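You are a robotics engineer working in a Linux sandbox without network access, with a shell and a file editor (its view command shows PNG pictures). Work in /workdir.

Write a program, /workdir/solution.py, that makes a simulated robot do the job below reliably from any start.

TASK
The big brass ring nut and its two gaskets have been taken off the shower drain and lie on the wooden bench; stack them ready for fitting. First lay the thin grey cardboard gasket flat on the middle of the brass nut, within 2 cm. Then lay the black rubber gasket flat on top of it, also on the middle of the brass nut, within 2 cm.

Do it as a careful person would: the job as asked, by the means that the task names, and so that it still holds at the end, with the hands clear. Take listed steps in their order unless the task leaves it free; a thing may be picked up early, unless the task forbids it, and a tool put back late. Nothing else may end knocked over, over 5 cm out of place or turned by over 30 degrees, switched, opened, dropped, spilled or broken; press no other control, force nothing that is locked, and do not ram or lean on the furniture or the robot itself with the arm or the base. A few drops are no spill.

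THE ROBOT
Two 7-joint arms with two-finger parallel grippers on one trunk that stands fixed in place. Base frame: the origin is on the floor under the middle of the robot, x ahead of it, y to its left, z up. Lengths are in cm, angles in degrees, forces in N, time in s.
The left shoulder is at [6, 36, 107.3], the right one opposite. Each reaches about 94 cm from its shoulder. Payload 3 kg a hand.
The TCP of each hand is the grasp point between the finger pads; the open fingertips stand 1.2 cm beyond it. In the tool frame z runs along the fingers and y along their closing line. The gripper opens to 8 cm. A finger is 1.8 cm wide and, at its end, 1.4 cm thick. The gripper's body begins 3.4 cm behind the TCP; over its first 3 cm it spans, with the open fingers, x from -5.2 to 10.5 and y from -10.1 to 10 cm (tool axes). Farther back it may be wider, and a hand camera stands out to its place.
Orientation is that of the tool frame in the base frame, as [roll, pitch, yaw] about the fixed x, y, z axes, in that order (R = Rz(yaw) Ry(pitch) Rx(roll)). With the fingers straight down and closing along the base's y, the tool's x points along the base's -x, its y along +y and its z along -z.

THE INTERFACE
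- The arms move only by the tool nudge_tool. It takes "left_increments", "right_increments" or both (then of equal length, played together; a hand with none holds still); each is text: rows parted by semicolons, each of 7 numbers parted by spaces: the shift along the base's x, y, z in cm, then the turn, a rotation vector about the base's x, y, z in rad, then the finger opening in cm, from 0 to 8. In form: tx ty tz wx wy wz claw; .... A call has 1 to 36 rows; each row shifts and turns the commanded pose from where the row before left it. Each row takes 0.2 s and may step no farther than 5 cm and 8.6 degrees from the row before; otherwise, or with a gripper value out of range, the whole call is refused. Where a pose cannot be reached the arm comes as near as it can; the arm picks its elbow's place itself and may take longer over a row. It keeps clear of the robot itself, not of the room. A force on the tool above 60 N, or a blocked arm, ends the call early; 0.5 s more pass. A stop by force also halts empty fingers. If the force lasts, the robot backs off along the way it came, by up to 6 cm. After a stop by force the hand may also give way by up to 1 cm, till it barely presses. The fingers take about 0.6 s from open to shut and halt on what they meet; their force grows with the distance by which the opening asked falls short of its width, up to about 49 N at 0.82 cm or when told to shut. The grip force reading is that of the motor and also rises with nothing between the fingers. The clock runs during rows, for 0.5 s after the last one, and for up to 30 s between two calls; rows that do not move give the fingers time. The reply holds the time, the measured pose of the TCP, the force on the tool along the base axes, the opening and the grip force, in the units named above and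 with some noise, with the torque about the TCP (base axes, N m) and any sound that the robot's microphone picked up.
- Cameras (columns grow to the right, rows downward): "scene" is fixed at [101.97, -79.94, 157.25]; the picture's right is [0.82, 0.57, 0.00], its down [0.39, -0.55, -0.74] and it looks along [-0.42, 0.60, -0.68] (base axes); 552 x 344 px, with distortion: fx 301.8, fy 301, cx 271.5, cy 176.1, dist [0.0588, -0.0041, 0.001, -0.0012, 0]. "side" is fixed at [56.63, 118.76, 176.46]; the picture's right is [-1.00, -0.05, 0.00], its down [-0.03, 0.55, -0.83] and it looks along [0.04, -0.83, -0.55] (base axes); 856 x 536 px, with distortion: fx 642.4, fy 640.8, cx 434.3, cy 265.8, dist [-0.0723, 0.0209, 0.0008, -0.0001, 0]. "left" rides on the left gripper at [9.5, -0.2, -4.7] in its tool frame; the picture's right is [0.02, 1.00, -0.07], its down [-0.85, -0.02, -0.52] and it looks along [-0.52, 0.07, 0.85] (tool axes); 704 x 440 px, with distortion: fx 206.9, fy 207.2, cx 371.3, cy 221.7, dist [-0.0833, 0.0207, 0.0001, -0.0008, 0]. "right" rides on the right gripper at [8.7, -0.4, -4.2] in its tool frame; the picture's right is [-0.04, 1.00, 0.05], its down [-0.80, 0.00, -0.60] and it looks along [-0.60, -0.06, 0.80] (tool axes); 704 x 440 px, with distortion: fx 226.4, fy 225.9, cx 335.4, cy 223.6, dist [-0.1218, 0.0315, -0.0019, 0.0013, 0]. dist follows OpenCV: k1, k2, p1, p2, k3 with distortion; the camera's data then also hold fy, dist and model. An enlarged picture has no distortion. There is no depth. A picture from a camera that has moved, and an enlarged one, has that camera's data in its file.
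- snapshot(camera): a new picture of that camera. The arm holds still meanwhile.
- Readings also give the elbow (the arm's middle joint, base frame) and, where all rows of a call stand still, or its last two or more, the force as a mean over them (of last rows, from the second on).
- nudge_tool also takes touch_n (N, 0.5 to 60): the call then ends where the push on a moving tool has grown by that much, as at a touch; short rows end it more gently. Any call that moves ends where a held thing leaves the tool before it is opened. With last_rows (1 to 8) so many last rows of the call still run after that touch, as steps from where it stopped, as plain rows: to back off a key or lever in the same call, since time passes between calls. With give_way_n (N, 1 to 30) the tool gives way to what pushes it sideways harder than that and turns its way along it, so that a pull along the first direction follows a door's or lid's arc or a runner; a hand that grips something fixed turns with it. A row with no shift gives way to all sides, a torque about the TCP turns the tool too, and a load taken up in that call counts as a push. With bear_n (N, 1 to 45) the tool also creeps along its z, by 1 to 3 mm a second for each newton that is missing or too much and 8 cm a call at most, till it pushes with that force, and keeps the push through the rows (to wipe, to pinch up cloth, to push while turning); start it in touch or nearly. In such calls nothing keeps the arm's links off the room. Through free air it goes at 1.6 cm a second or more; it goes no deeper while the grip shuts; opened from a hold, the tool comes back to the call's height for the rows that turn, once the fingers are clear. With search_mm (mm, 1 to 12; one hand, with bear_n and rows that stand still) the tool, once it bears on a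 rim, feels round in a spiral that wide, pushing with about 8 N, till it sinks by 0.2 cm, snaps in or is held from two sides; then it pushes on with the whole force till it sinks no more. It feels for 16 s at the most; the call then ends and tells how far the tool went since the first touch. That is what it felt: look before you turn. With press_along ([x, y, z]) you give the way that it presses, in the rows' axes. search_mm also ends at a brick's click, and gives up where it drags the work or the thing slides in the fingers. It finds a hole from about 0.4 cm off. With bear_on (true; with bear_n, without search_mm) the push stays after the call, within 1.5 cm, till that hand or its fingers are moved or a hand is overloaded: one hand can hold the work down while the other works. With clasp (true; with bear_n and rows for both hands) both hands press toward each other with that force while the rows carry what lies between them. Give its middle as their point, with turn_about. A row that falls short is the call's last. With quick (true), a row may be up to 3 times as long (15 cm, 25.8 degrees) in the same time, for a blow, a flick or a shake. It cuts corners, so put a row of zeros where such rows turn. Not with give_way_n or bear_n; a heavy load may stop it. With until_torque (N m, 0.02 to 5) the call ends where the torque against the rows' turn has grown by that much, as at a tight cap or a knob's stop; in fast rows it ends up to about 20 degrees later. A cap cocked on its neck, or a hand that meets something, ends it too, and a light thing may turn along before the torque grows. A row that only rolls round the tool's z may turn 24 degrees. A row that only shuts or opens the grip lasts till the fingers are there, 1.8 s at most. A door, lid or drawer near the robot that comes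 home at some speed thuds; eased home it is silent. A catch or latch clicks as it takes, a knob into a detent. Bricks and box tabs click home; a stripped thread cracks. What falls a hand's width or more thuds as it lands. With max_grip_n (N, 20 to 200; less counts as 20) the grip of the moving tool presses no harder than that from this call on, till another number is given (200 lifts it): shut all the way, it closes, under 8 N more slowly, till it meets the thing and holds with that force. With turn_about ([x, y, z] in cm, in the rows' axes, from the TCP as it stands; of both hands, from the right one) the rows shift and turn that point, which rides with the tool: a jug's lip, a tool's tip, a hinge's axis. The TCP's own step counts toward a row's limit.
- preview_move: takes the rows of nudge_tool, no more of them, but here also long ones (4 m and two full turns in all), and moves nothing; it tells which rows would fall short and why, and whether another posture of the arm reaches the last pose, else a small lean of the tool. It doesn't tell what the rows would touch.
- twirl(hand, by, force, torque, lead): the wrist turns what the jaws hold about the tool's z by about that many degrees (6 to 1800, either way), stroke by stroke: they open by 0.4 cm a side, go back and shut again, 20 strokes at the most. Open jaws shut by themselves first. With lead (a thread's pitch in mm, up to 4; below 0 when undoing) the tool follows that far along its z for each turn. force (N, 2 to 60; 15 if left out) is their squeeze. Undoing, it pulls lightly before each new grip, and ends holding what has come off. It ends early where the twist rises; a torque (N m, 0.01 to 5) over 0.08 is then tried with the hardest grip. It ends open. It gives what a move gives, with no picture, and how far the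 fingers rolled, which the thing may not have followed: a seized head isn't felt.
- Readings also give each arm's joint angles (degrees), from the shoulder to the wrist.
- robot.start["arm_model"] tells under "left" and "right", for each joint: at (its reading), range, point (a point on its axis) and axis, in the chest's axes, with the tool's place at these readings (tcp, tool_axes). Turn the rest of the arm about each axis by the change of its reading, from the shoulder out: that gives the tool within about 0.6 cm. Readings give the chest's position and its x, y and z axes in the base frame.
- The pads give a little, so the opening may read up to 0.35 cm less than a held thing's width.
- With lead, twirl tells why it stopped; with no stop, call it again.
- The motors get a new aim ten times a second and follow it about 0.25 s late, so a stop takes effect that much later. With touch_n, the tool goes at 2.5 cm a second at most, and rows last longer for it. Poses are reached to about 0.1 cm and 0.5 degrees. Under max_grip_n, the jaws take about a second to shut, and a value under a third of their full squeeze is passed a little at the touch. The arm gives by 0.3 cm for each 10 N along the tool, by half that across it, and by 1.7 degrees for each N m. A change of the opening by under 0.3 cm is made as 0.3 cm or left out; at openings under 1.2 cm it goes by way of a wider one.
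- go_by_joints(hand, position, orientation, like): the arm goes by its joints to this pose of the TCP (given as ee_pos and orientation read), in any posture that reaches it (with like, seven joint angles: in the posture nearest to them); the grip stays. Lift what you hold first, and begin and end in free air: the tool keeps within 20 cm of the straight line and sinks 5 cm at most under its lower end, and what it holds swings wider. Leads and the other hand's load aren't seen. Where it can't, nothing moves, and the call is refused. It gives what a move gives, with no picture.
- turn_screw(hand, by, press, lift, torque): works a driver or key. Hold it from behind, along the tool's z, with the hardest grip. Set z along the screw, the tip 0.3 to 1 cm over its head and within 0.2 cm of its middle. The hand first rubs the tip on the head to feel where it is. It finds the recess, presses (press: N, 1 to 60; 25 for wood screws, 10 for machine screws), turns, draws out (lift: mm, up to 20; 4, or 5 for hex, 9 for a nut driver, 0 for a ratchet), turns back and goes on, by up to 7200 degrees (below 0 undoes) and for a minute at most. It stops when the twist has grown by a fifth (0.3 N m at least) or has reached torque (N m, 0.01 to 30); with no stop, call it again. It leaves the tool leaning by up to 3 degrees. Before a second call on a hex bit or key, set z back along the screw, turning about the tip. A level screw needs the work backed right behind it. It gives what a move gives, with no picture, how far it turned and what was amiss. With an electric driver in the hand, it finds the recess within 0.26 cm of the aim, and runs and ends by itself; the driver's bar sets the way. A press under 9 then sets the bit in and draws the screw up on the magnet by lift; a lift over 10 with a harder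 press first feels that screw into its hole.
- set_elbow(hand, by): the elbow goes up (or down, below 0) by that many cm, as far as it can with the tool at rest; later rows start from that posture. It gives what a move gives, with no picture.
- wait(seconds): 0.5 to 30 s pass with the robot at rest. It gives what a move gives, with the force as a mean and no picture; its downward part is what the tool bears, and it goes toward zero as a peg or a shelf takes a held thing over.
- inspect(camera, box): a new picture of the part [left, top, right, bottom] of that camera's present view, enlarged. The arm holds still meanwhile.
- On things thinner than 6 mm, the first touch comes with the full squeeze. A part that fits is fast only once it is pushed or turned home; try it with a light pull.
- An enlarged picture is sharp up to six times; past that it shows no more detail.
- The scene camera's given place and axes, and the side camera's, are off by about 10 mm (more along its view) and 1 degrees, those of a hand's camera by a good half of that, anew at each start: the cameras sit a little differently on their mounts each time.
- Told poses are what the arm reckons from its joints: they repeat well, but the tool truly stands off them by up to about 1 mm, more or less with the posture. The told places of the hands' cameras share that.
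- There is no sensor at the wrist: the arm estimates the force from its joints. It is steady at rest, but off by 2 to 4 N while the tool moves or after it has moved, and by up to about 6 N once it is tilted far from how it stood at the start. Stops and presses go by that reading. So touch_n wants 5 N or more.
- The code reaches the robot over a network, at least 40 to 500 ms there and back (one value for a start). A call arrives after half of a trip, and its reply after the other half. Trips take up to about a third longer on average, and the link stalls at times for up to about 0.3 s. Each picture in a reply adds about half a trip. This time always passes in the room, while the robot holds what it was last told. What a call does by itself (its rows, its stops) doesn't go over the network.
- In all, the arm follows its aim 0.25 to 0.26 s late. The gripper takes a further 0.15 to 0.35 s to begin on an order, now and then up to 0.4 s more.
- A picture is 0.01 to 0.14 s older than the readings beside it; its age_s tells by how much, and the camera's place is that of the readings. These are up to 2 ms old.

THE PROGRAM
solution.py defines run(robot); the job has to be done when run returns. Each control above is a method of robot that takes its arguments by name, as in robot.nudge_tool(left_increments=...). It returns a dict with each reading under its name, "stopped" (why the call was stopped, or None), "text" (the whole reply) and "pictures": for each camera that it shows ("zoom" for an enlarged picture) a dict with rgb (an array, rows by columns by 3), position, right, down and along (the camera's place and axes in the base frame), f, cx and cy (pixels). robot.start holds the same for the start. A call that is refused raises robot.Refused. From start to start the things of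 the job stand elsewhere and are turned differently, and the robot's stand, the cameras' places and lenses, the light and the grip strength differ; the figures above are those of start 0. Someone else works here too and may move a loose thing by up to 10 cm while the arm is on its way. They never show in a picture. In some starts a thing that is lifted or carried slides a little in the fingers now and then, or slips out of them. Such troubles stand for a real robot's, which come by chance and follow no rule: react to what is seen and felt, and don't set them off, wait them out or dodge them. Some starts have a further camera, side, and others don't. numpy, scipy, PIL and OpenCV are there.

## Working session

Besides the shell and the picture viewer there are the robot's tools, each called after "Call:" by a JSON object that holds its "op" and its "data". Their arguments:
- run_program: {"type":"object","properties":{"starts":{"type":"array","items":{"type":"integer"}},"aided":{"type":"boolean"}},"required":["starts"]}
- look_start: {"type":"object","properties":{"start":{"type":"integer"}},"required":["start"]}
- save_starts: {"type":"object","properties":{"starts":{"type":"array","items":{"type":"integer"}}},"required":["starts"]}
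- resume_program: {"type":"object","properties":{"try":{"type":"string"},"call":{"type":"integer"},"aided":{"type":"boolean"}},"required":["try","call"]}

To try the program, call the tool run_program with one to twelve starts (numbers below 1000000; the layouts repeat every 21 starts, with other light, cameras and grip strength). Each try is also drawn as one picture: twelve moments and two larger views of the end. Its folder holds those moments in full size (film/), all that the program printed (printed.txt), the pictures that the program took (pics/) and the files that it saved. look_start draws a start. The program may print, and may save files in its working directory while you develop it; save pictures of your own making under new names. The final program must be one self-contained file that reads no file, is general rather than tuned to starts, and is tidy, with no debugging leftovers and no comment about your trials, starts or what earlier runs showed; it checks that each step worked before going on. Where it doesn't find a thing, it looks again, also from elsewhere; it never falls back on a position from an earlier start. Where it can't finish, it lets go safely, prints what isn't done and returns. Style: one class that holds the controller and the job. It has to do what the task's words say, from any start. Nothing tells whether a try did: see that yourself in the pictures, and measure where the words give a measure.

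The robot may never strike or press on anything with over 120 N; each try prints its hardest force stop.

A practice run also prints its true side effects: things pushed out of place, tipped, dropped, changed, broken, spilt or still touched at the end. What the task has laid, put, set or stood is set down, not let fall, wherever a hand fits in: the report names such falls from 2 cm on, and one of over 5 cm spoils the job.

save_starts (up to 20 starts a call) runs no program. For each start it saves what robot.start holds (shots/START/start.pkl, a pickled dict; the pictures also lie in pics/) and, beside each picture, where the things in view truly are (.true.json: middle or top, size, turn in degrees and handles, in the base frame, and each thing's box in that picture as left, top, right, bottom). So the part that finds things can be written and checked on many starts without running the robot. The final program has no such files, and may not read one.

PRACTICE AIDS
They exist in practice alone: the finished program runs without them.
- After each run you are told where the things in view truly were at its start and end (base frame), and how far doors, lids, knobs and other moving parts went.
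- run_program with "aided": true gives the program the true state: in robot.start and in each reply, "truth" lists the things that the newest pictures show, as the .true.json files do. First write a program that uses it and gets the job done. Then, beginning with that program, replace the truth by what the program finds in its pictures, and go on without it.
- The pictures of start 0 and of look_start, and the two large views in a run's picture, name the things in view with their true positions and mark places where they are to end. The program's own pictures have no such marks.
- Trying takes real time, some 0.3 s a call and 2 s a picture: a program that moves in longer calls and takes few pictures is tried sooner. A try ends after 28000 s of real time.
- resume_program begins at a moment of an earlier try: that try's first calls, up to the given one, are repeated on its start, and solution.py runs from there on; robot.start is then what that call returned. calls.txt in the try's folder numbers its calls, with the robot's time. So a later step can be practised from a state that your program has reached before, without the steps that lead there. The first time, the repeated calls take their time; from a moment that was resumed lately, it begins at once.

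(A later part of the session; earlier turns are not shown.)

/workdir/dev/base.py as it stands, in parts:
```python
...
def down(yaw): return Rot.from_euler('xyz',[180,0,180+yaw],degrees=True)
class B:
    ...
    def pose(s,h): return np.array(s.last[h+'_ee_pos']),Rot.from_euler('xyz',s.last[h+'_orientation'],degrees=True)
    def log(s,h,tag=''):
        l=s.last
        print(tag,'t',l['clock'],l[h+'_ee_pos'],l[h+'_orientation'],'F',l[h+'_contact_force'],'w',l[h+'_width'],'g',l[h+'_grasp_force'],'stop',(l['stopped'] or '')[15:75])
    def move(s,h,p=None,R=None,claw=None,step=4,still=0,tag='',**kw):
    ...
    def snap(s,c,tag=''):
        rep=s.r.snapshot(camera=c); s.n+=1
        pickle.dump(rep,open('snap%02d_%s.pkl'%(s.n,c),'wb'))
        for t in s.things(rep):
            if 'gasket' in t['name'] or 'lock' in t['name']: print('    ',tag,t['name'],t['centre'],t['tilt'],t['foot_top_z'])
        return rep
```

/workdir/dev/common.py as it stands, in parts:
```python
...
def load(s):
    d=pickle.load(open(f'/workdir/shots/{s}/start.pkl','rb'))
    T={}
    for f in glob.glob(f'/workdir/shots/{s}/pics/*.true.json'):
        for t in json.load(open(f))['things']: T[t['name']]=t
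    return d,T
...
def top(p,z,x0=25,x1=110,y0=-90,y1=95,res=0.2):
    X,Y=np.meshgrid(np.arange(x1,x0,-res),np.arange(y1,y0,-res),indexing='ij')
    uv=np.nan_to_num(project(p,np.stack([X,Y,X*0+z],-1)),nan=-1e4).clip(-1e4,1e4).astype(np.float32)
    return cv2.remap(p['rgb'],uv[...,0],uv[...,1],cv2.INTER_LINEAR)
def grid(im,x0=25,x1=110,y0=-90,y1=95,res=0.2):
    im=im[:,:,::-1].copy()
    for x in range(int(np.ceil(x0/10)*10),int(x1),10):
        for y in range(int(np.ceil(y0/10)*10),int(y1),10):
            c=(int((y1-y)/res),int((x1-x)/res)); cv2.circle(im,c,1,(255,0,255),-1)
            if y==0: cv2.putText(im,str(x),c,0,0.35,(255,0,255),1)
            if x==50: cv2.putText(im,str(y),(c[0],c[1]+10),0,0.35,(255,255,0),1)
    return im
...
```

Call:
{"op": "run_program", "data": {"starts": [0,1,2,3,4,5,6,7,8,9,10,11], "aided": true}}

```text
start 0: the program ran to its end; ended at 23 s after 18 calls; force stops 0; side effects: none; picture: runs/008_start0/film.png
truly, at the start (base frame, cm): cardboard gasket middle [71.2, 27.1, 84.3], turned 121.0 degrees; brass lock nut middle [77.6, -16.3, 84.9], turned 126.0 degrees; flat rubber gasket middle [73.7, -51.6, 84.4], turned -110.0 degrees
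truly, at the end (base frame, cm): cardboard gasket middle [71.2, 27.1, 84.3], turned 121.0 degrees; brass lock nut middle [77.6, -16.3, 84.9], turned 126.0 degrees; flat rubber gasket middle [73.7, -51.6, 84.4], turned -110.0 degrees; long pvc pipe middle [84.1, 9.5, 92.3], turned 83.0 degrees; flat screwdriver middle [106.7, 64.9, 86.0], turned -4.0 degrees
[]

start 1: the program ran to its end; ended at 26 s after 18 calls; force stops 0; side effects: none; picture: runs/008_start1/film.png
truly, at the start (base frame, cm): cardboard gasket middle [77.6, 47.1, 73.7], turned -119.0 degrees; brass lock nut middle [74.5, 25.3, 74.2], turned 135.0 degrees; flat rubber gasket middle [66.3, -12.2, 73.8], turned -113.0 degrees; long pvc pipe middle [63.9, 10.1, 80.8], turned 47.0 degrees; lid middle [63.5, 66.4, 83.7], turned -104.0 degrees; washing soda tub middle [63.5, 66.4, 78.7], turned -104.0 degrees
truly, at the end (base frame, cm): cardboard gasket middle [77.6, 47.1, 73.7], turned -119.0 degrees; brass lock nut middle [74.5, 25.3, 74.2], turned 135.0 degrees; flat rubber gasket middle [66.3, -12.2, 73.8], turned -113.0 degrees; lid middle [63.5, 66.4, 83.7], turned -104.0 degrees; washing soda tub middle [63.5, 66.4, 78.7], turned -104.0 degrees; flat screwdriver middle [93.3, 64.6, 75.0], turned 29.0 degrees; long pvc pipe middle [63.9, 10.1, 80.8], turned 47.0 degrees; steel parts tray middle [84.3, 80.9, 74.6], turned -40.0 degrees; steel drain strainer middle [107.6, 8.8, 84.6], turned -126.0 degrees
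[]

start 2: the program ran to its end; ended at 19 s after 18 calls; force stops 0; side effects: none; picture: runs/008_start2/film.png
truly, at the start (base frame, cm): cardboard gasket middle [58.2, 48.0, 74.0], turned 42.0 degrees; brass lock nut middle [70.3, 14.4, 74.5], turned 69.0 degrees; flat rubber gasket middle [63.2, -11.4, 74.0], turned -122.0 degrees; medium pvc pipe middle [58.9, 27.5, 79.6], turned 111.0 degrees; long pvc pipe middle [67.9, -29.5, 81.0], turned -36.0 degrees; measuring jug middle [61.9, 72.2, 80.7], turned 89.0 degrees
truly, at the end (base frame, cm): cardboard gasket middle [58.2, 48.0, 74.0], turned 42.0 degrees; brass lock nut middle [70.3, 14.4, 74.5], turned 69.0 degrees; flat rubber gasket middle [63.2, -11.4, 74.0], turned -122.0 degrees; long pvc pipe middle [67.9, -29.5, 81.0], turned -36.0 degrees; medium pvc pipe middle [58.9, 27.5, 79.6], turned 111.0 degrees; measuring jug middle [61.9, 72.2, 80.7], turned 89.0 degrees; flat screwdriver middle [90.7, 61.9, 75.3], turned 49.0 degrees
[]

start 3: the program ran to its end; ended at 26 s after 18 calls; force stops 0; side effects: none; picture: runs/008_start3/film.png
truly, at the start (base frame, cm): cardboard gasket middle [68.7, 34.2, 80.3], turned 123.0 degrees; brass lock nut middle [76.8, 8.1, 80.9], turned 102.0 degrees; flat rubber gasket middle [61.0, 3.0, 80.4], turned -101.0 degrees; measuring jug middle [58.4, 58.9, 87.4], turned 147.0 degrees; long pvc pipe middle [57.1, 20.4, 87.9], turned -30.0 degrees
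truly, at the end (base frame, cm): cardboard gasket middle [68.7, 34.2, 80.3], turned 123.0 degrees; brass lock nut middle [76.8, 8.1, 80.9], turned 102.0 degrees; flat rubber gasket middle [61.0, 3.0, 80.4], turned -101.0 degrees; measuring jug middle [58.4, 58.9, 87.4], turned 147.0 degrees; long pvc pipe middle [57.1, 20.4, 87.9], turned -30.0 degrees
[]

start 4: the program ran to its end; ended at 25 s after 18 calls; force stops 0; side effects: none; picture: runs/008_start4/film.png
truly, at the start (base frame, cm): cardboard gasket middle [37.0, 29.9, 84.9], turned -73.0 degrees; brass lock nut middle [38.2, 4.2, 85.5], turned 5.0 degrees; flat rubber gasket middle [60.2, -28.5, 85.0], turned 1.0 degrees; long pvc pipe middle [55.8, 20.3, 92.9], turned 23.0 degrees; lid middle [47.1, 55.7, 96.2], turned -30.0 degrees; washing soda tub middle [47.1, 55.7, 90.6], turned -30.0 degrees; measuring jug middle [52.3, -56.8, 93.0], turned 165.0 degrees; ribbed rubber pipe seal middle [88.3, 13.4, 96.6], turned -110.0 degrees; red nozzle cap middle [87.2, -45.6, 87.7], turned -87.0 degrees; brass shower drain middle [88.8, 13.3, 97.7], turned -110.0 degrees; inner caulking nut middle [89.1, 13.3, 98.4], turned -110.0 degrees; steel drain strainer middle [90.0, 13.1, 100.3], turned -110.0 degrees; flat steel drain key middle [89.8, 13.1, 98.8], turned -101.0 degrees
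truly, at the end (base frame, cm): cardboard gasket middle [37.0, 29.9, 84.9], turned -73.0 degrees; brass lock nut middle [38.2, 4.2, 85.5], turned 5.0 degrees; flat rubber gasket middle [60.2, -28.5, 85.0], turned 1.0 degrees; lid middle [47.1, 55.7, 96.2], turned -30.0 degrees; washing soda tub middle [47.1, 55.7, 90.6], turned -30.0 degrees; long pvc pipe middle [55.8, 20.3, 92.9], turned 23.0 degrees; measuring jug middle [52.3, -56.8, 93.0], turned 165.0 degrees
[]

start 5: the program ran to its end; ended at 18 s after 18 calls; force stops 0; side effects: none; picture: runs/008_start5/film.png
truly, at the start (base frame, cm): cardboard gasket middle [61.2, 5.1, 75.2], turned -133.0 degrees; brass lock nut middle [74.8, -10.9, 75.8], turned -117.0 degrees; flat rubber gasket middle [58.1, -13.7, 75.3], turned 71.0 degrees; lid middle [62.8, -37.1, 84.8], turned -66.0 degrees; washing soda tub middle [62.8, -37.1, 80.0], turned -66.0 degrees
truly, at the end (base frame, cm): cardboard gasket middle [61.2, 5.1, 75.2], turned -133.0 degrees; brass lock nut middle [74.8, -10.9, 75.8], turned -117.0 degrees; flat rubber gasket middle [58.1, -13.7, 75.3], turned 71.0 degrees; lid middle [62.8, -37.1, 84.8], turned -66.0 degrees; washing soda tub middle [62.8, -37.1, 80.0], turned -66.0 degrees; steel drain strainer middle [104.6, -7.0, 86.2], turned -120.0 degrees; flat screwdriver middle [100.7, 46.1, 76.5], turned 25.0 degrees; steel parts tray middle [98.3, 67.1, 76.2], turned -94.0 degrees
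[]

start 6: the program ran to its end; ended at 23 s after 18 calls; force stops 0; side effects: none; picture: runs/008_start6/film.png
truly, at the start (base frame, cm): cardboard gasket middle [60.4, 20.2, 76.2], turned 157.0 degrees; brass lock nut middle [71.7, -13.4, 76.8], turned -105.0 degrees; flat rubber gasket middle [64.8, -39.5, 76.3], turned -44.0 degrees; medium pvc pipe middle [76.3, 4.3, 82.0], turned -107.0 degrees; long pvc pipe middle [78.1, -28.3, 83.5], turned -40.0 degrees
truly, at the end (base frame, cm): cardboard gasket middle [60.4, 20.2, 76.2], turned 157.0 degrees; brass lock nut middle [71.7, -13.4, 76.8], turned -105.0 degrees; flat rubber gasket middle [64.8, -39.5, 76.3], turned -44.0 degrees; long pvc pipe middle [78.1, -28.3, 83.5], turned -40.0 degrees; medium pvc pipe middle [76.3, 4.3, 82.0], turned -107.0 degrees; flat screwdriver middle [93.4, 61.6, 77.6], turned 0.0 degrees
[]

start 7: the program ran to its end; ended at 20 s after 18 calls; force stops 0; side effects: none; picture: runs/008_start7/film.png
truly, at the start (base frame, cm): cardboard gasket middle [79.3, 5.6, 75.6], turned -18.0 degrees; brass lock nut middle [74.7, -21.2, 76.1], turned -147.0 degrees; flat rubber gasket middle [77.0, -34.6, 75.7], turned 80.0 degrees
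truly, at the end (base frame, cm): cardboard gasket middle [79.3, 5.6, 75.6], turned -18.0 degrees; brass lock nut middle [74.7, -21.2, 76.1], turned -147.0 degrees; flat rubber gasket middle [77.0, -34.6, 75.7], turned 80.0 degrees; brass shower drain middle [110.8, -11.0, 87.1], turned -126.0 degrees; steel drain strainer middle [111.8, -10.4, 89.3], turned -126.0 degrees; flat screwdriver middle [109.0, 41.5, 76.9], turned -42.0 degrees; steel parts tray middle [104.5, 63.1, 76.5], turned -94.0 degrees
[]

start 8: the program ran to its end; ended at 24 s after 18 calls; force stops 0; side effects: none; picture: runs/008_start8/film.png
truly, at the start (base frame, cm): cardboard gasket middle [53.3, 32.1, 73.7], turned -162.0 degrees; brass lock nut middle [58.9, 12.6, 74.2], turned 47.0 degrees; flat rubber gasket middle [67.6, -3.4, 73.8], turned 162.0 degrees; lid middle [73.3, -23.3, 82.9], turned 51.0 degrees; washing soda tub middle [73.3, -23.3, 78.3], turned 51.0 degrees; flat screwdriver middle [85.7, 64.3, 75.1], turned 11.0 degrees
truly, at the end (base frame, cm): cardboard gasket middle [53.3, 32.1, 73.7], turned -162.0 degrees; brass lock nut middle [58.9, 12.6, 74.2], turned 47.0 degrees; flat rubber gasket middle [67.6, -3.4, 73.8], turned 162.0 degrees; lid middle [73.3, -23.3, 82.9], turned 51.0 degrees; washing soda tub middle [73.3, -23.3, 78.3], turned 51.0 degrees; flat screwdriver middle [85.7, 64.3, 75.1], turned 11.0 degrees; steel parts tray middle [75.2, 80.5, 74.6], turned -80.0 degrees
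[]

start 9: the program ran to its end; ended at 24 s after 18 calls; force stops 0; side effects: none; picture: runs/008_start9/film.png
truly, at the start (base frame, cm): cardboard gasket middle [59.9, 69.7, 80.8], turned 19.0 degrees; brass lock nut middle [59.4, 12.7, 81.4], turned -128.0 degrees; flat rubber gasket middle [66.9, -11.5, 80.9], turned -18.0 degrees; long pvc pipe middle [63.7, 29.2, 88.5], turned -129.0 degrees
truly, at the end (base frame, cm): cardboard gasket middle [59.9, 69.7, 80.8], turned 19.0 degrees; brass lock nut middle [59.4, 12.7, 81.4], turned -128.0 degrees; flat rubber gasket middle [66.9, -11.5, 80.9], turned -18.0 degrees; long pvc pipe middle [63.7, 29.2, 88.5], turned -129.0 degrees; flat screwdriver middle [91.6, 65.0, 82.3], turned 24.0 degrees
[]

start 10: the program ran to its end; ended at 20 s after 18 calls; force stops 0; side effects: none; picture: runs/008_start10/film.png
truly, at the start (base frame, cm): cardboard gasket middle [59.9, 8.5, 75.1], turned 139.0 degrees; brass lock nut middle [70.2, -14.4, 75.6], turned -128.0 degrees; flat rubber gasket middle [65.1, -33.2, 75.1], turned 152.0 degrees; long pvc pipe middle [59.9, -50.4, 82.1], turned -2.0 degrees; short pvc pipe middle [77.7, -44.5, 79.8], turned -133.0 degrees
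truly, at the end (base frame, cm): cardboard gasket middle [59.9, 8.5, 75.1], turned 139.0 degrees; brass lock nut middle [70.2, -14.4, 75.6], turned -128.0 degrees; flat rubber gasket middle [65.1, -33.2, 75.1], turned 152.0 degrees; flat screwdriver middle [92.5, 46.6, 76.3], turned -16.0 degrees; short pvc pipe middle [77.7, -44.5, 79.8], turned -133.0 degrees; long pvc pipe middle [59.9, -50.4, 82.1], turned -2.0 degrees; brass shower drain middle [105.7, -4.2, 87.4], turned -114.0 degrees; steel parts tray middle [93.1, 69.0, 76.1], turned -89.0 degrees; steel drain strainer middle [106.8, -3.0, 89.2], turned -114.0 degrees
[]

start 11: the program ran to its end; ended at 18 s after 18 calls; force stops 0; side effects: none; picture: runs/008_start11/film.png
truly, at the start (base frame, cm): cardboard gasket middle [64.5, 30.0, 75.6], turned 146.0 degrees; brass lock nut middle [62.0, 1.4, 76.1], turned -169.0 degrees; flat rubber gasket middle [73.1, -44.6, 75.7], turned 137.0 degrees; medium pvc pipe middle [63.0, -19.4, 81.3], turned 31.0 degrees; long pvc pipe middle [74.1, -23.9, 82.7], turned 21.0 degrees
truly, at the end (base frame, cm): cardboard gasket middle [64.5, 30.0, 75.6], turned 146.0 degrees; brass lock nut middle [62.0, 1.4, 76.1], turned -169.0 degrees; flat rubber gasket middle [73.1, -44.6, 75.7], turned 137.0 degrees; long pvc pipe middle [74.1, -23.9, 82.7], turned 21.0 degrees; medium pvc pipe middle [63.0, -19.4, 81.3], turned 31.0 degrees; flat screwdriver middle [91.5, 64.9, 77.1], turned 29.0 degrees; steel drain strainer middle [105.5, 6.2, 89.3], turned -142.0 degrees; inner caulking nut middle [104.8, 6.2, 87.6], turned -142.0 degrees; brass shower drain middle [104.5, 6.3, 87.1], turned -142.0 degrees; flat steel drain key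 middle [105.1, 6.1, 88.0], turned -142.0 degrees; ribbed rubber pipe seal middle [104.1, 6.3, 86.1], turned -142.0 degrees; steel parts tray middle [86.9, 78.8, 76.5], turned -86.0 degrees
[]
```

Call:
{"op": "run_program", "data": {"starts": [12,13,14,15,16,17,18,19,20,23,24,39], "aided": true}}

```text
start 12: the program ran to its end; ended at 22 s after 18 calls; force stops 0; side effects: none; picture: runs/009_start12/film.png
truly, at the start (base frame, cm): cardboard gasket middle [67.7, 42.7, 75.7], turned -73.0 degrees; brass lock nut middle [67.2, 23.3, 76.3], turned -22.0 degrees; flat rubber gasket middle [68.9, 4.7, 75.8], turned 79.0 degrees; short pvc pipe middle [62.4, 60.3, 80.5], turned -135.0 degrees
truly, at the end (base frame, cm): cardboard gasket middle [67.7, 42.7, 75.7], turned -73.0 degrees; brass lock nut middle [67.2, 23.3, 76.3], turned -22.0 degrees; flat rubber gasket middle [68.9, 4.7, 75.8], turned 79.0 degrees; short pvc pipe middle [62.4, 60.3, 80.5], turned -135.0 degrees; flat screwdriver middle [90.2, 54.4, 77.2], turned -19.0 degrees; steel parts tray middle [83.4, 76.5, 76.7], turned -46.0 degrees
[]

start 13: the program ran to its end; ended at 18 s after 18 calls; force stops 0; side effects: none; picture: runs/009_start13/film.png
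truly, at the start (base frame, cm): cardboard gasket middle [73.5, 42.7, 72.7], turned 21.0 degrees; brass lock nut middle [68.1, 2.4, 73.2], turned 85.0 degrees; flat rubber gasket middle [74.5, -33.4, 72.8], turned 159.0 degrees; lid middle [77.0, -14.9, 82.1], turned 92.0 degrees; washing soda tub middle [77.0, -14.9, 77.4], turned 92.0 degrees; steel parts tray middle [86.0, 80.5, 73.6], turned -70.0 degrees
truly, at the end (base frame, cm): cardboard gasket middle [73.5, 42.7, 72.7], turned 21.0 degrees; brass lock nut middle [68.1, 2.4, 73.2], turned 85.0 degrees; flat rubber gasket middle [74.5, -33.4, 72.8], turned 159.0 degrees; lid middle [77.0, -14.9, 82.1], turned 92.0 degrees; washing soda tub middle [77.0, -14.9, 77.4], turned 92.0 degrees; long pvc pipe middle [64.1, 28.0, 79.7], turned -86.0 degrees; flat screwdriver middle [96.3, 62.9, 74.1], turned 29.0 degrees; sponge middle [106.6, 60.8, 74.2]; steel parts tray middle [86.0, 80.5, 73.6], turned -70.0 degrees
[]

start 14: the program ran to its end; ended at 18 s after 18 calls; force stops 0; side effects: none; picture: runs/009_start14/film.png
truly, at the start (base frame, cm): cardboard gasket middle [74.1, 22.2, 82.0], turned 56.0 degrees; brass lock nut middle [66.3, 5.8, 82.6], turned 121.0 degrees; flat rubber gasket middle [75.0, -11.3, 82.1], turned -118.0 degrees; measuring jug middle [67.9, -36.7, 89.3], turned -52.0 degrees; short pvc pipe middle [80.9, 3.1, 87.2], turned -34.0 degrees
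truly, at the end (base frame, cm): cardboard gasket middle [74.1, 22.2, 82.0], turned 56.0 degrees; brass lock nut middle [66.3, 5.8, 82.6], turned 121.0 degrees; flat rubber gasket middle [75.0, -11.3, 82.1], turned -118.0 degrees; measuring jug middle [67.9, -36.7, 89.3], turned -52.0 degrees; short pvc pipe middle [80.9, 3.1, 87.2], turned -34.0 degrees; flat screwdriver middle [98.2, 60.8, 83.5], turned -10.0 degrees
[]

start 15: the program ran to its end; ended at 18 s after 18 calls; force stops 0; side effects: none; picture: runs/009_start15/film.png
truly, at the start (base frame, cm): cardboard gasket middle [77.4, 10.5, 72.3], turned 85.0 degrees; brass lock nut middle [64.9, -24.9, 72.8], turned -17.0 degrees; flat rubber gasket middle [79.4, -30.3, 72.3], turned 149.0 degrees; lid middle [75.2, -9.5, 81.7], turned -22.0 degrees; washing soda tub middle [75.2, -9.5, 77.0], turned -22.0 degrees
truly, at the end (base frame, cm): cardboard gasket middle [77.4, 10.5, 72.3], turned 85.0 degrees; brass lock nut middle [64.9, -24.9, 72.8], turned -17.0 degrees; flat rubber gasket middle [79.4, -30.3, 72.3], turned 149.0 degrees; lid middle [75.2, -9.5, 81.7], turned -22.0 degrees; washing soda tub middle [75.2, -9.5, 77.0], turned -22.0 degrees; steel drain strainer middle [109.7, -13.3, 85.6], turned -170.0 degrees; flat steel drain key middle [109.5, -13.2, 84.4], turned -165.0 degrees; inner caulking nut middle [109.3, -12.6, 83.9], turned -170.0 degrees; brass shower drain middle [109.2, -12.4, 83.4], turned -170.0 degrees; ribbed rubber pipe seal middle [109.0, -12.0, 82.4], turned -170.0 degrees; flat screwdriver middle [103.4, 40.0, 73.6], turned -53.0 degrees; steel parts tray middle [103.8, 59.5, 73.2], turned -95.0 degrees
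[]

start 16: the program ran to its end; ended at 18 s after 18 calls; force stops 0; side effects: none; picture: runs/009_start16/film.png
truly, at the start (base frame, cm): cardboard gasket middle [73.3, 15.6, 81.6], turned 32.0 degrees; brass lock nut middle [61.3, -13.4, 82.2], turned -48.0 degrees; flat rubber gasket middle [63.5, -62.5, 81.7], turned 147.0 degrees; medium pvc pipe middle [66.8, -40.6, 87.8], turned -99.0 degrees
truly, at the end (base frame, cm): cardboard gasket middle [73.3, 15.6, 81.6], turned 32.0 degrees; brass lock nut middle [61.3, -13.4, 82.2], turned -48.0 degrees; flat rubber gasket middle [63.5, -62.5, 81.7], turned 147.0 degrees; medium pvc pipe middle [66.8, -40.6, 87.8], turned -99.0 degrees; steel drain strainer middle [109.1, -16.0, 93.5], turned -119.0 degrees; flat steel drain key middle [109.1, -16.1, 92.0], turned -118.0 degrees; inner caulking nut middle [109.1, -16.0, 91.5], turned -119.0 degrees; brass shower drain middle [109.1, -16.0, 90.8], turned -119.0 degrees
[]

start 17: the program ran to its end; ended at 17 s after 18 calls; force stops 0; side effects: none; picture: runs/009_start17/film.png
truly, at the start (base frame, cm): cardboard gasket middle [52.9, 46.1, 80.9], turned -70.0 degrees; brass lock nut middle [59.9, 15.5, 81.5], turned -131.0 degrees; flat rubber gasket middle [70.1, -0.2, 81.0], turned -54.0 degrees
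truly, at the end (base frame, cm): cardboard gasket middle [52.9, 46.1, 80.9], turned -70.0 degrees; brass lock nut middle [59.9, 15.5, 81.5], turned -131.0 degrees; flat rubber gasket middle [70.1, -0.2, 81.0], turned -54.0 degrees; flat screwdriver middle [88.2, 67.9, 82.5], turned 9.0 degrees
[]

start 18: the program ran to its end; ended at 20 s after 18 calls; force stops 0; side effects: none; picture: runs/009_start18/film.png
truly, at the start (base frame, cm): cardboard gasket middle [62.1, 21.3, 80.5], turned -148.0 degrees; brass lock nut middle [75.9, -7.6, 81.1], turned 51.0 degrees; flat rubber gasket middle [72.2, -36.4, 80.6], turned 147.0 degrees; short pvc pipe middle [62.5, 4.9, 85.6], turned 54.0 degrees; medium pvc pipe middle [68.9, -53.1, 86.6], turned -125.0 degrees; measuring jug middle [60.6, 47.4, 88.2], turned 160.0 degrees
truly, at the end (base frame, cm): cardboard gasket middle [62.1, 21.3, 80.5], turned -148.0 degrees; brass lock nut middle [75.9, -7.6, 81.1], turned 51.0 degrees; flat rubber gasket middle [72.2, -36.4, 80.6], turned 147.0 degrees; measuring jug middle [60.6, 47.4, 88.2], turned 160.0 degrees; short pvc pipe middle [62.5, 4.9, 85.6], turned 54.0 degrees; flat screwdriver middle [93.6, 56.7, 82.1], turned -3.0 degrees; medium pvc pipe middle [68.9, -53.1, 86.6], turned -125.0 degrees; ribbed rubber pipe seal middle [106.0, 2.1, 91.8], turned -111.0 degrees; brass shower drain middle [106.5, 2.2, 92.9], turned -111.0 degrees; inner caulking nut middle [106.8, 2.3, 93.5], turned -111.0 degrees; steel drain strainer middle [107.6, 2.5, 95.3], turned -111.0 degrees; flat steel drain key middle [107.5, 2.2, 94.0], turned -105.0 degrees
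[]

start 19: the program ran to its end; ended at 25 s after 18 calls; force stops 0; side effects: none; picture: runs/009_start19/film.png
truly, at the start (base frame, cm): cardboard gasket middle [69.8, 59.5, 82.6], turned -11.0 degrees; brass lock nut middle [69.0, 8.6, 83.2], turned -113.0 degrees; flat rubber gasket middle [75.9, -9.3, 82.7], turned -160.0 degrees
truly, at the end (base frame, cm): cardboard gasket middle [69.8, 59.5, 82.6], turned -11.0 degrees; brass lock nut middle [69.0, 8.6, 83.2], turned -113.0 degrees; flat rubber gasket middle [75.9, -9.3, 82.7], turned -160.0 degrees; long pvc pipe middle [79.0, -28.6, 90.5], turned -93.0 degrees; flat screwdriver middle [105.4, 64.9, 84.0], turned -2.0 degrees
[]

start 20: the program ran to its end; ended at 20 s after 18 calls; force stops 0; side effects: none; picture: runs/009_start20/film.png
truly, at the start (base frame, cm): cardboard gasket middle [61.7, 24.3, 82.8], turned -176.0 degrees; brass lock nut middle [78.8, -17.7, 83.4], turned -13.0 degrees; flat rubber gasket middle [63.4, -40.3, 82.9], turned -82.0 degrees; long pvc pipe middle [70.0, 9.5, 90.6], turned -81.0 degrees; long pvc pipe middle [80.7, 0.9, 90.6], turned 139.0 degrees; lid middle [78.4, 35.8, 93.9], turned -102.0 degrees; washing soda tub middle [78.4, 35.8, 88.4], turned -102.0 degrees
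truly, at the end (base frame, cm): cardboard gasket middle [61.7, 24.3, 82.8], turned -176.0 degrees; brass lock nut middle [78.8, -17.7, 83.4], turned -13.0 degrees; flat rubber gasket middle [63.4, -40.3, 82.9], turned -82.0 degrees; lid middle [78.4, 35.8, 93.9], turned -102.0 degrees; washing soda tub middle [78.4, 35.8, 88.4], turned -102.0 degrees; long pvc pipe middle [80.7, 0.9, 90.6], turned 139.0 degrees; long pvc pipe middle [70.0, 9.5, 90.6], turned -81.0 degrees; brass shower drain middle [112.2, -8.3, 95.4], turned -129.0 degrees; steel drain strainer middle [113.4, -8.1, 97.9], turned -129.0 degrees; steel parts tray middle [99.3, 72.2, 83.9], turned -90.0 degrees
[]

start 23: the program ran to its end; ended at 20 s after 18 calls; force stops 0; side effects: none; picture: runs/009_start23/film.png
truly, at the start (base frame, cm): cardboard gasket middle [58.2, 48.0, 74.0], turned 42.0 degrees; brass lock nut middle [70.3, 14.4, 74.5], turned 69.0 degrees; flat rubber gasket middle [63.2, -11.4, 74.0], turned -122.0 degrees; medium pvc pipe middle [58.9, 27.5, 79.6], turned 111.0 degrees; long pvc pipe middle [67.9, -29.5, 81.0], turned -36.0 degrees; ribbed rubber pipe seal middle [103.1, 9.9, 84.5], turned -105.0 degrees; brass shower drain middle [103.4, 9.6, 85.4], turned -105.0 degrees; inner caulking nut middle [103.6, 9.4, 86.0], turned -105.0 degrees; flat steel drain key middle [103.8, 9.1, 86.3], turned -106.0 degrees; steel drain strainer middle [104.2, 8.8, 87.6], turned -105.0 degrees
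truly, at the end (base frame, cm): cardboard gasket middle [58.2, 48.0, 74.0], turned 42.0 degrees; brass lock nut middle [70.3, 14.4, 74.5], turned 69.0 degrees; flat rubber gasket middle [63.2, -11.4, 74.0], turned -122.0 degrees; long pvc pipe middle [67.9, -29.5, 81.0], turned -36.0 degrees; medium pvc pipe middle [58.9, 27.5, 79.6], turned 111.0 degrees; measuring jug middle [61.9, 72.2, 80.7], turned 89.0 degrees; flat screwdriver middle [90.7, 61.9, 75.3], turned 49.0 degrees
[]

start 24: the program ran to its end; ended at 20 s after 18 calls; force stops 0; side effects: none; picture: runs/009_start24/film.png
truly, at the start (base frame, cm): cardboard gasket middle [68.7, 34.2, 80.3], turned 123.0 degrees; brass lock nut middle [76.8, 8.1, 80.9], turned 102.0 degrees; flat rubber gasket middle [61.0, 3.0, 80.4], turned -101.0 degrees; long pvc pipe middle [57.1, 20.4, 87.9], turned -30.0 degrees; measuring jug middle [58.4, 58.9, 87.4], turned 147.0 degrees
truly, at the end (base frame, cm): cardboard gasket middle [68.7, 34.2, 80.3], turned 123.0 degrees; brass lock nut middle [76.8, 8.1, 80.9], turned 102.0 degrees; flat rubber gasket middle [61.0, 3.0, 80.4], turned -101.0 degrees; measuring jug middle [58.4, 58.9, 87.4], turned 147.0 degrees; long pvc pipe middle [57.1, 20.4, 87.9], turned -30.0 degrees; flat screwdriver middle [88.3, 69.7, 81.8], turned 25.0 degrees
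[]

start 39: the program ran to its end; ended at 25 s after 18 calls; force stops 0; side effects: none; picture: runs/009_start39/film.png
truly, at the start (base frame, cm): cardboard gasket middle [62.1, 21.3, 80.5], turned -148.0 degrees; brass lock nut middle [75.9, -7.6, 81.1], turned 51.0 degrees; flat rubber gasket middle [72.2, -36.4, 80.6], turned 147.0 degrees; short pvc pipe middle [62.5, 4.9, 85.6], turned 54.0 degrees; measuring jug middle [60.7, 47.4, 88.2], turned 160.0 degrees; medium pvc pipe middle [68.9, -53.1, 86.6], turned -125.0 degrees
truly, at the end (base frame, cm): cardboard gasket middle [62.1, 21.3, 80.5], turned -148.0 degrees; brass lock nut middle [75.9, -7.6, 81.1], turned 51.0 degrees; flat rubber gasket middle [72.2, -36.4, 80.6], turned 147.0 degrees; measuring jug middle [60.7, 47.4, 88.2], turned 160.0 degrees; short pvc pipe middle [62.5, 4.9, 85.6], turned 54.0 degrees; flat screwdriver middle [93.6, 56.7, 82.1], turned -3.0 degrees; medium pvc pipe middle [68.9, -53.1, 86.6], turned -125.0 degrees; inner caulking nut middle [106.8, 2.1, 93.5], turned -166.0 degrees; brass shower drain middle [106.5, 2.1, 92.9], turned -166.0 degrees; steel drain strainer middle [107.7, 2.0, 95.3], turned -166.0 degrees; flat steel drain key middle [107.1, 2.0, 93.8], turned -167.0 degrees
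[]
```

```bash
cd /workdir; cat >> dev/common.py <<'E'
def survey(s):
    return pickle.load(open(sorted(glob.glob(f'/workdir/runs/*_start{s}/survey.pkl'))[0],'rb'))
SURV=list(range(21))+[23,24,39]
E
python3 -c "
import sys; sys.path.insert(0,'dev')
from common import *
S=survey(3); z=S['T']['brass lock nut']['foot_top_z'][0]
ims=[grid(top(v['pic'],z,40,105),40,105) for v in S['views']]
cv2.imwrite('dev/m.png',np.vstack([np.hstack(ims[i:i+2]) for i in (0,2,4,6,10)]))
for v in S['views']: print(v['cam'],v['pos'],v['ori'],v['q'])
"
```

```text
left [47.98, 28.05, 112.23] [-179.9, -0.1, -179.9] [-2.5, -23.5, 11.7, 134.8, 5.1, 68.4, 6.5]
right [47.94, -28.0, 112.22] [180.0, 0.0, 179.9] [12.2, -23.1, -1.2, 135.0, -0.5, 68.1, 11.3]
left [65.95, 59.96, 108.19] [-179.9, -0.1, -179.9] [-17.1, 16.9, -5.3, 94.4, 1.8, 68.9, -22.8]
right [66.02, -11.98, 108.11] [180.0, 0.0, 180.0] [17.4, 17.0, 5.0, 94.4, -1.6, 68.7, 22.8]
left [65.85, 35.99, 108.18] [-179.9, -0.1, -179.9] [-3.1, 8.3, 3.2, 106.2, -0.4, 65.5, 0.3]
right [65.88, -35.98, 108.21] [180.0, 0.0, 179.9] [3.3, 8.3, -3.5, 106.2, 0.6, 65.5, -0.3]
left [65.98, 11.89, 108.16] [-179.9, -0.1, 180.0] [11.5, 17.2, 11.9, 94.4, -3.6, 68.8, 24.2]
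right [65.86, -60.07, 108.16] [180.0, -0.1, 179.9] [-11.3, 17.0, -12.1, 94.7, 3.8, 68.8, -24.2]
left [71.78, 17.05, 108.2] [-179.9, 0.1, 5.0] [-9.6, 28.0, 33.1, 82.7, -15.5, 73.9, -150.2]
right [72.01, -48.06, 108.25] [179.7, 0.0, -4.9] [-20.0, 21.9, 11.7, 87.5, -4.9, 71.0, -182.5]
left [71.92, 48.07, 108.22] [-179.9, 0.1, 5.1] [-31.6, 23.4, 26.0, 87.4, -10.6, 71.7, -179.0]
right [71.79, -16.98, 108.12] [179.9, 0.0, -5.1] [0.1, 25.7, 20.3, 83.1, -9.1, 72.8, -153.6]
```

View /workdir/dev/m.png

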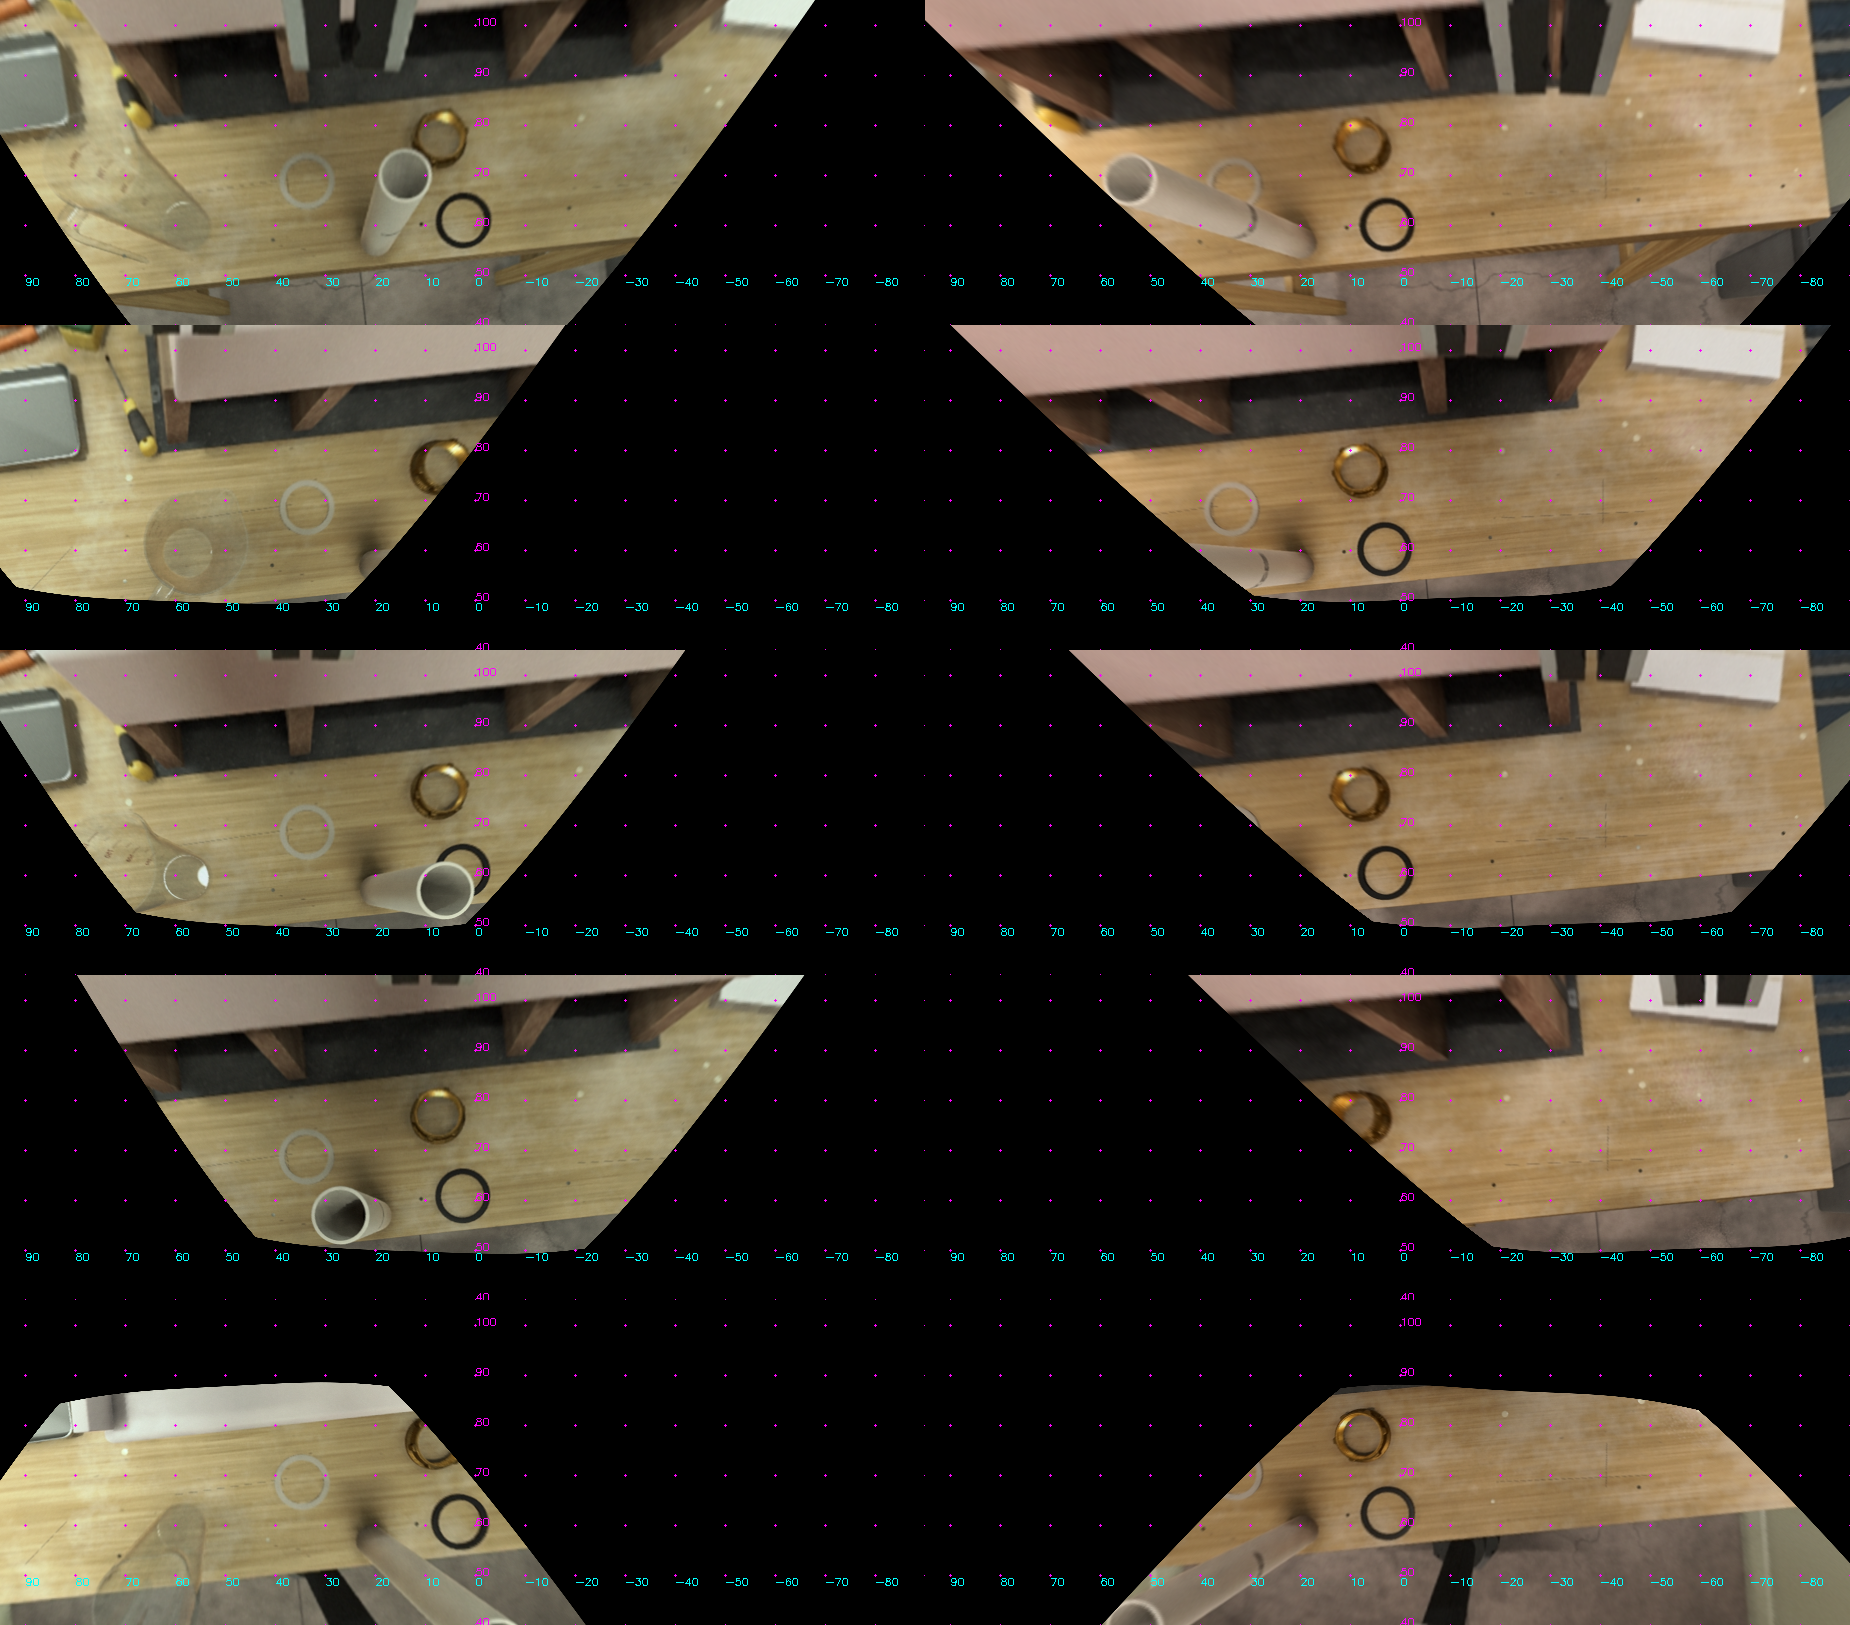

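```bash
cd /workdir; ls dev runs | tr '\n' ' '; python3 -c "
import sys; sys.path.insert(0,'dev')
from common import *
ims=[]
for s in SURV:
    S=survey(s); T=S['T']; z=T['brass lock nut']['foot_top_z'][0]
    row=[]
    for n in ['cardboard gasket','brass lock nut']:
        c=T[n]['centre']
        for cam in ['left','right']:
            v=min([v for v in S['views'][:8] if v['cam']==cam],key=lambda v:np.hypot(v['pic']['position'][0]+10-c[0],v['pic']['position'][1]-c[1]))
            row.append(top(v['pic'],z,c[0]-9,c[0]+9,c[1]-9,c[1]+9,0.14)[:128,:128,::-1])
    im=np.hstack(row).copy(); cv2.putText(im,str(s),(2,12),0,0.45,(255,0,255),1); ims.append(im)
cv2.imwrite('dev/m.png',np.vstack([np.hstack(ims[i:i+3]) for i in range(0,24,3)]))
"
```

```text
dev: base.py common.py m.png m0.png m1.png mont.py  runs: 003_start0 004_start0 004_start11 004_start21 004_start5 004_start8 004_start9 005_start0 005_start8 005_start9 006_start0 006_start8 006_start9 007_start0 007_start10 007_start8 007_start9 008_start0 008_start1 008_start10 008_start11 008_start2 008_start3 008_start4 008_start5 008_start6 008_start7 008_start8 008_start9 009_start12 009_start13 009_start14 009_start15 009_start16 009_start17 009_start18 009_start19 009_start20 009_start23 009_start24 009_start39 
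```

View /workdir/dev/m.png

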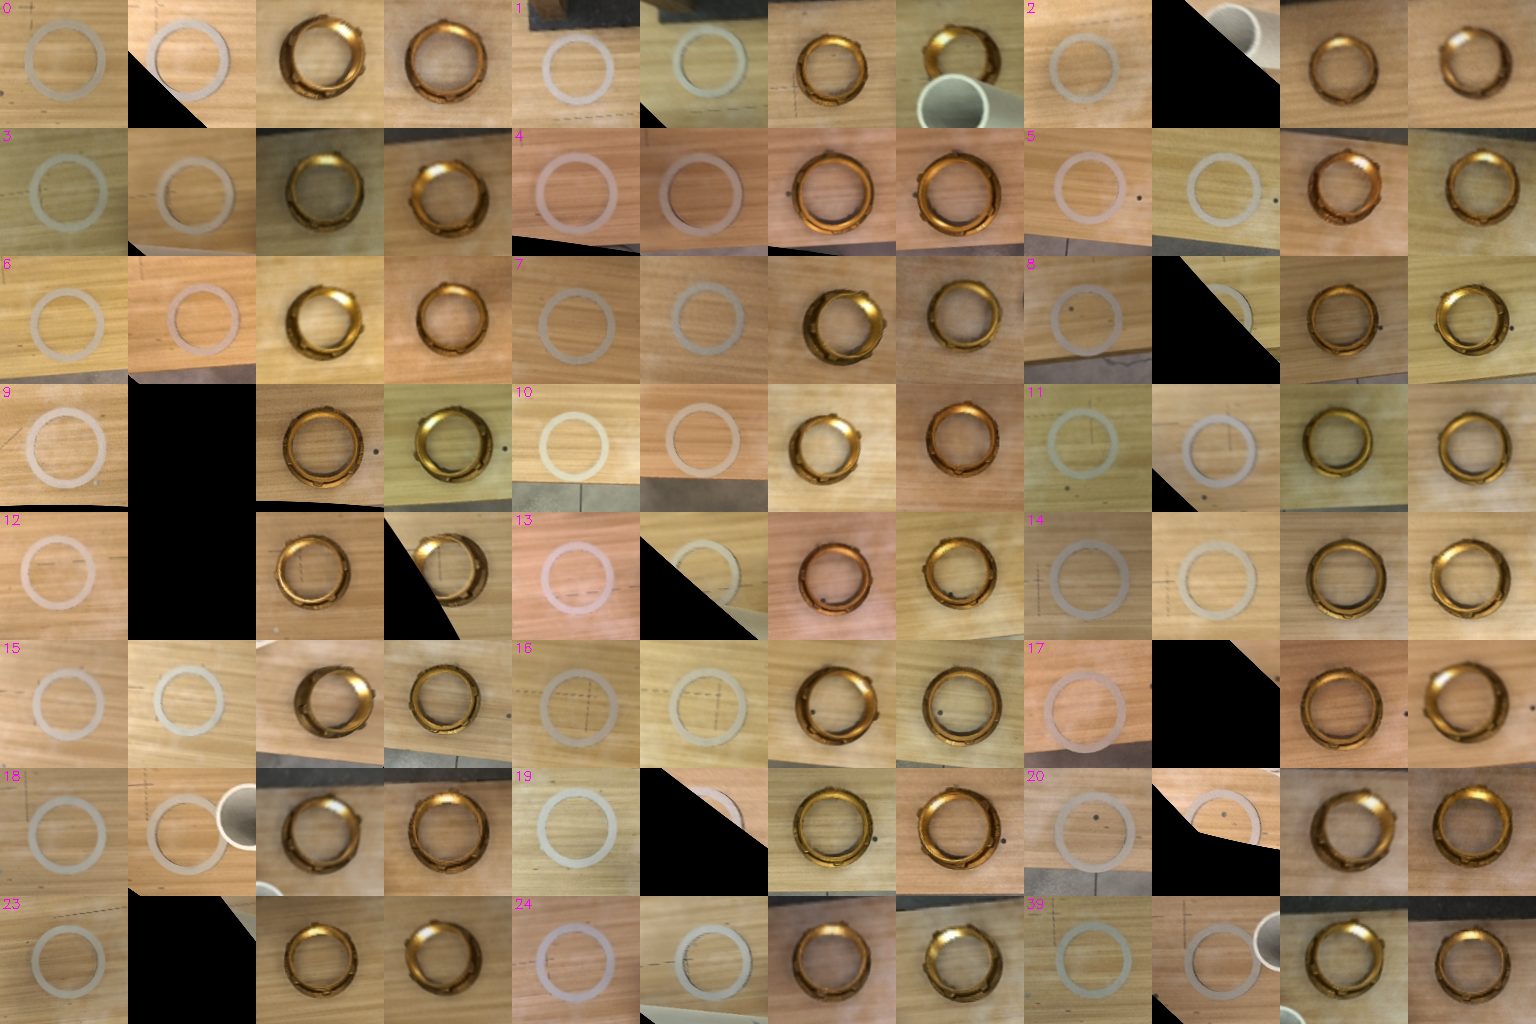

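```bash
cd /workdir; cat dev/base.py > solution.py; cat >> solution.py <<'E'
def run(robot):
    b=B(robot); log=b.log; b.log=lambda h,tag='': log(h,tag) if tag else None
    n=b.T['brass lock nut']; N=np.array(n['centre']); z=n['foot_top_z'][0]; H=n['size'][0]*0.121
    b.move('right',[45,-45,z+28],down(0))
    for h,name,sg,top in [('left','cardboard gasket',1,H),('right','flat rubber gasket',-1,H+0.15)]:
        t=b.T[name]; c=np.array(t['centre']); R=t['size'][0]/2
        u=np.array([0,sg*R*0.89,0]); g=c+u
        b.move(h,[g[0],g[1],z+24],down(0),claw=3)
        for k in range(3):
            b.move(h,[g[0],g[1],z+2.5],down(0),claw=3)
            b.move(h,[g[0],g[1],z+0.5],down(0),step=0.15,touch_n=6,tag='touch'); zt=b.pose(h)[0][2]
            b.move(h,claw=1.7,still=2,max_grip_n=20,tag='pre')
            b.move(h,claw=0,still=4,max_grip_n=20,tag='shut')
            if b.last[h+'_width']>0.5: break
        b.snap(h)
        hh=3 if h=='left' else 6.5
        b.move(h,[g[0],g[1],zt+hh],step=0.7); b.snap(h)
        p=N+u
        b.move(h,[p[0],p[1]+sg*12,zt+hh],step=1.5,tag='near'); b.snap(h)
        b.move(h,[p[0],p[1],zt+hh],step=1.5,tag='over'); b.snap(h)
        b.move(h,[p[0],p[1],zt+top+0.12],step=0.3,touch_n=6,still=1,tag='down'); b.snap(h)
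        b.move(h,claw=2.2,still=2,tag='open')
        b.move(h,[p[0],p[1],zt+6],step=0.7); b.snap(h)
        b.move(h,[p[0],p[1],zt+24]); b.snap(h)
        b.move(h,[45,sg*50,z+28])
E
sed -i "s/for t in s.things(rep):/print('   ',[(t['name'][:5],t['centre'],t['tilt']) for t in s.things(rep) if 'gasket' in t['name'] or 'lock' in t['name']])/; /if 'gasket' in t\['name'\] or 'lock' in t\['name'\]: print/d" solution.py dev/base.py; python3 -c "import ast;ast.parse(open('solution.py').read())"
```

```text
(no output)
```

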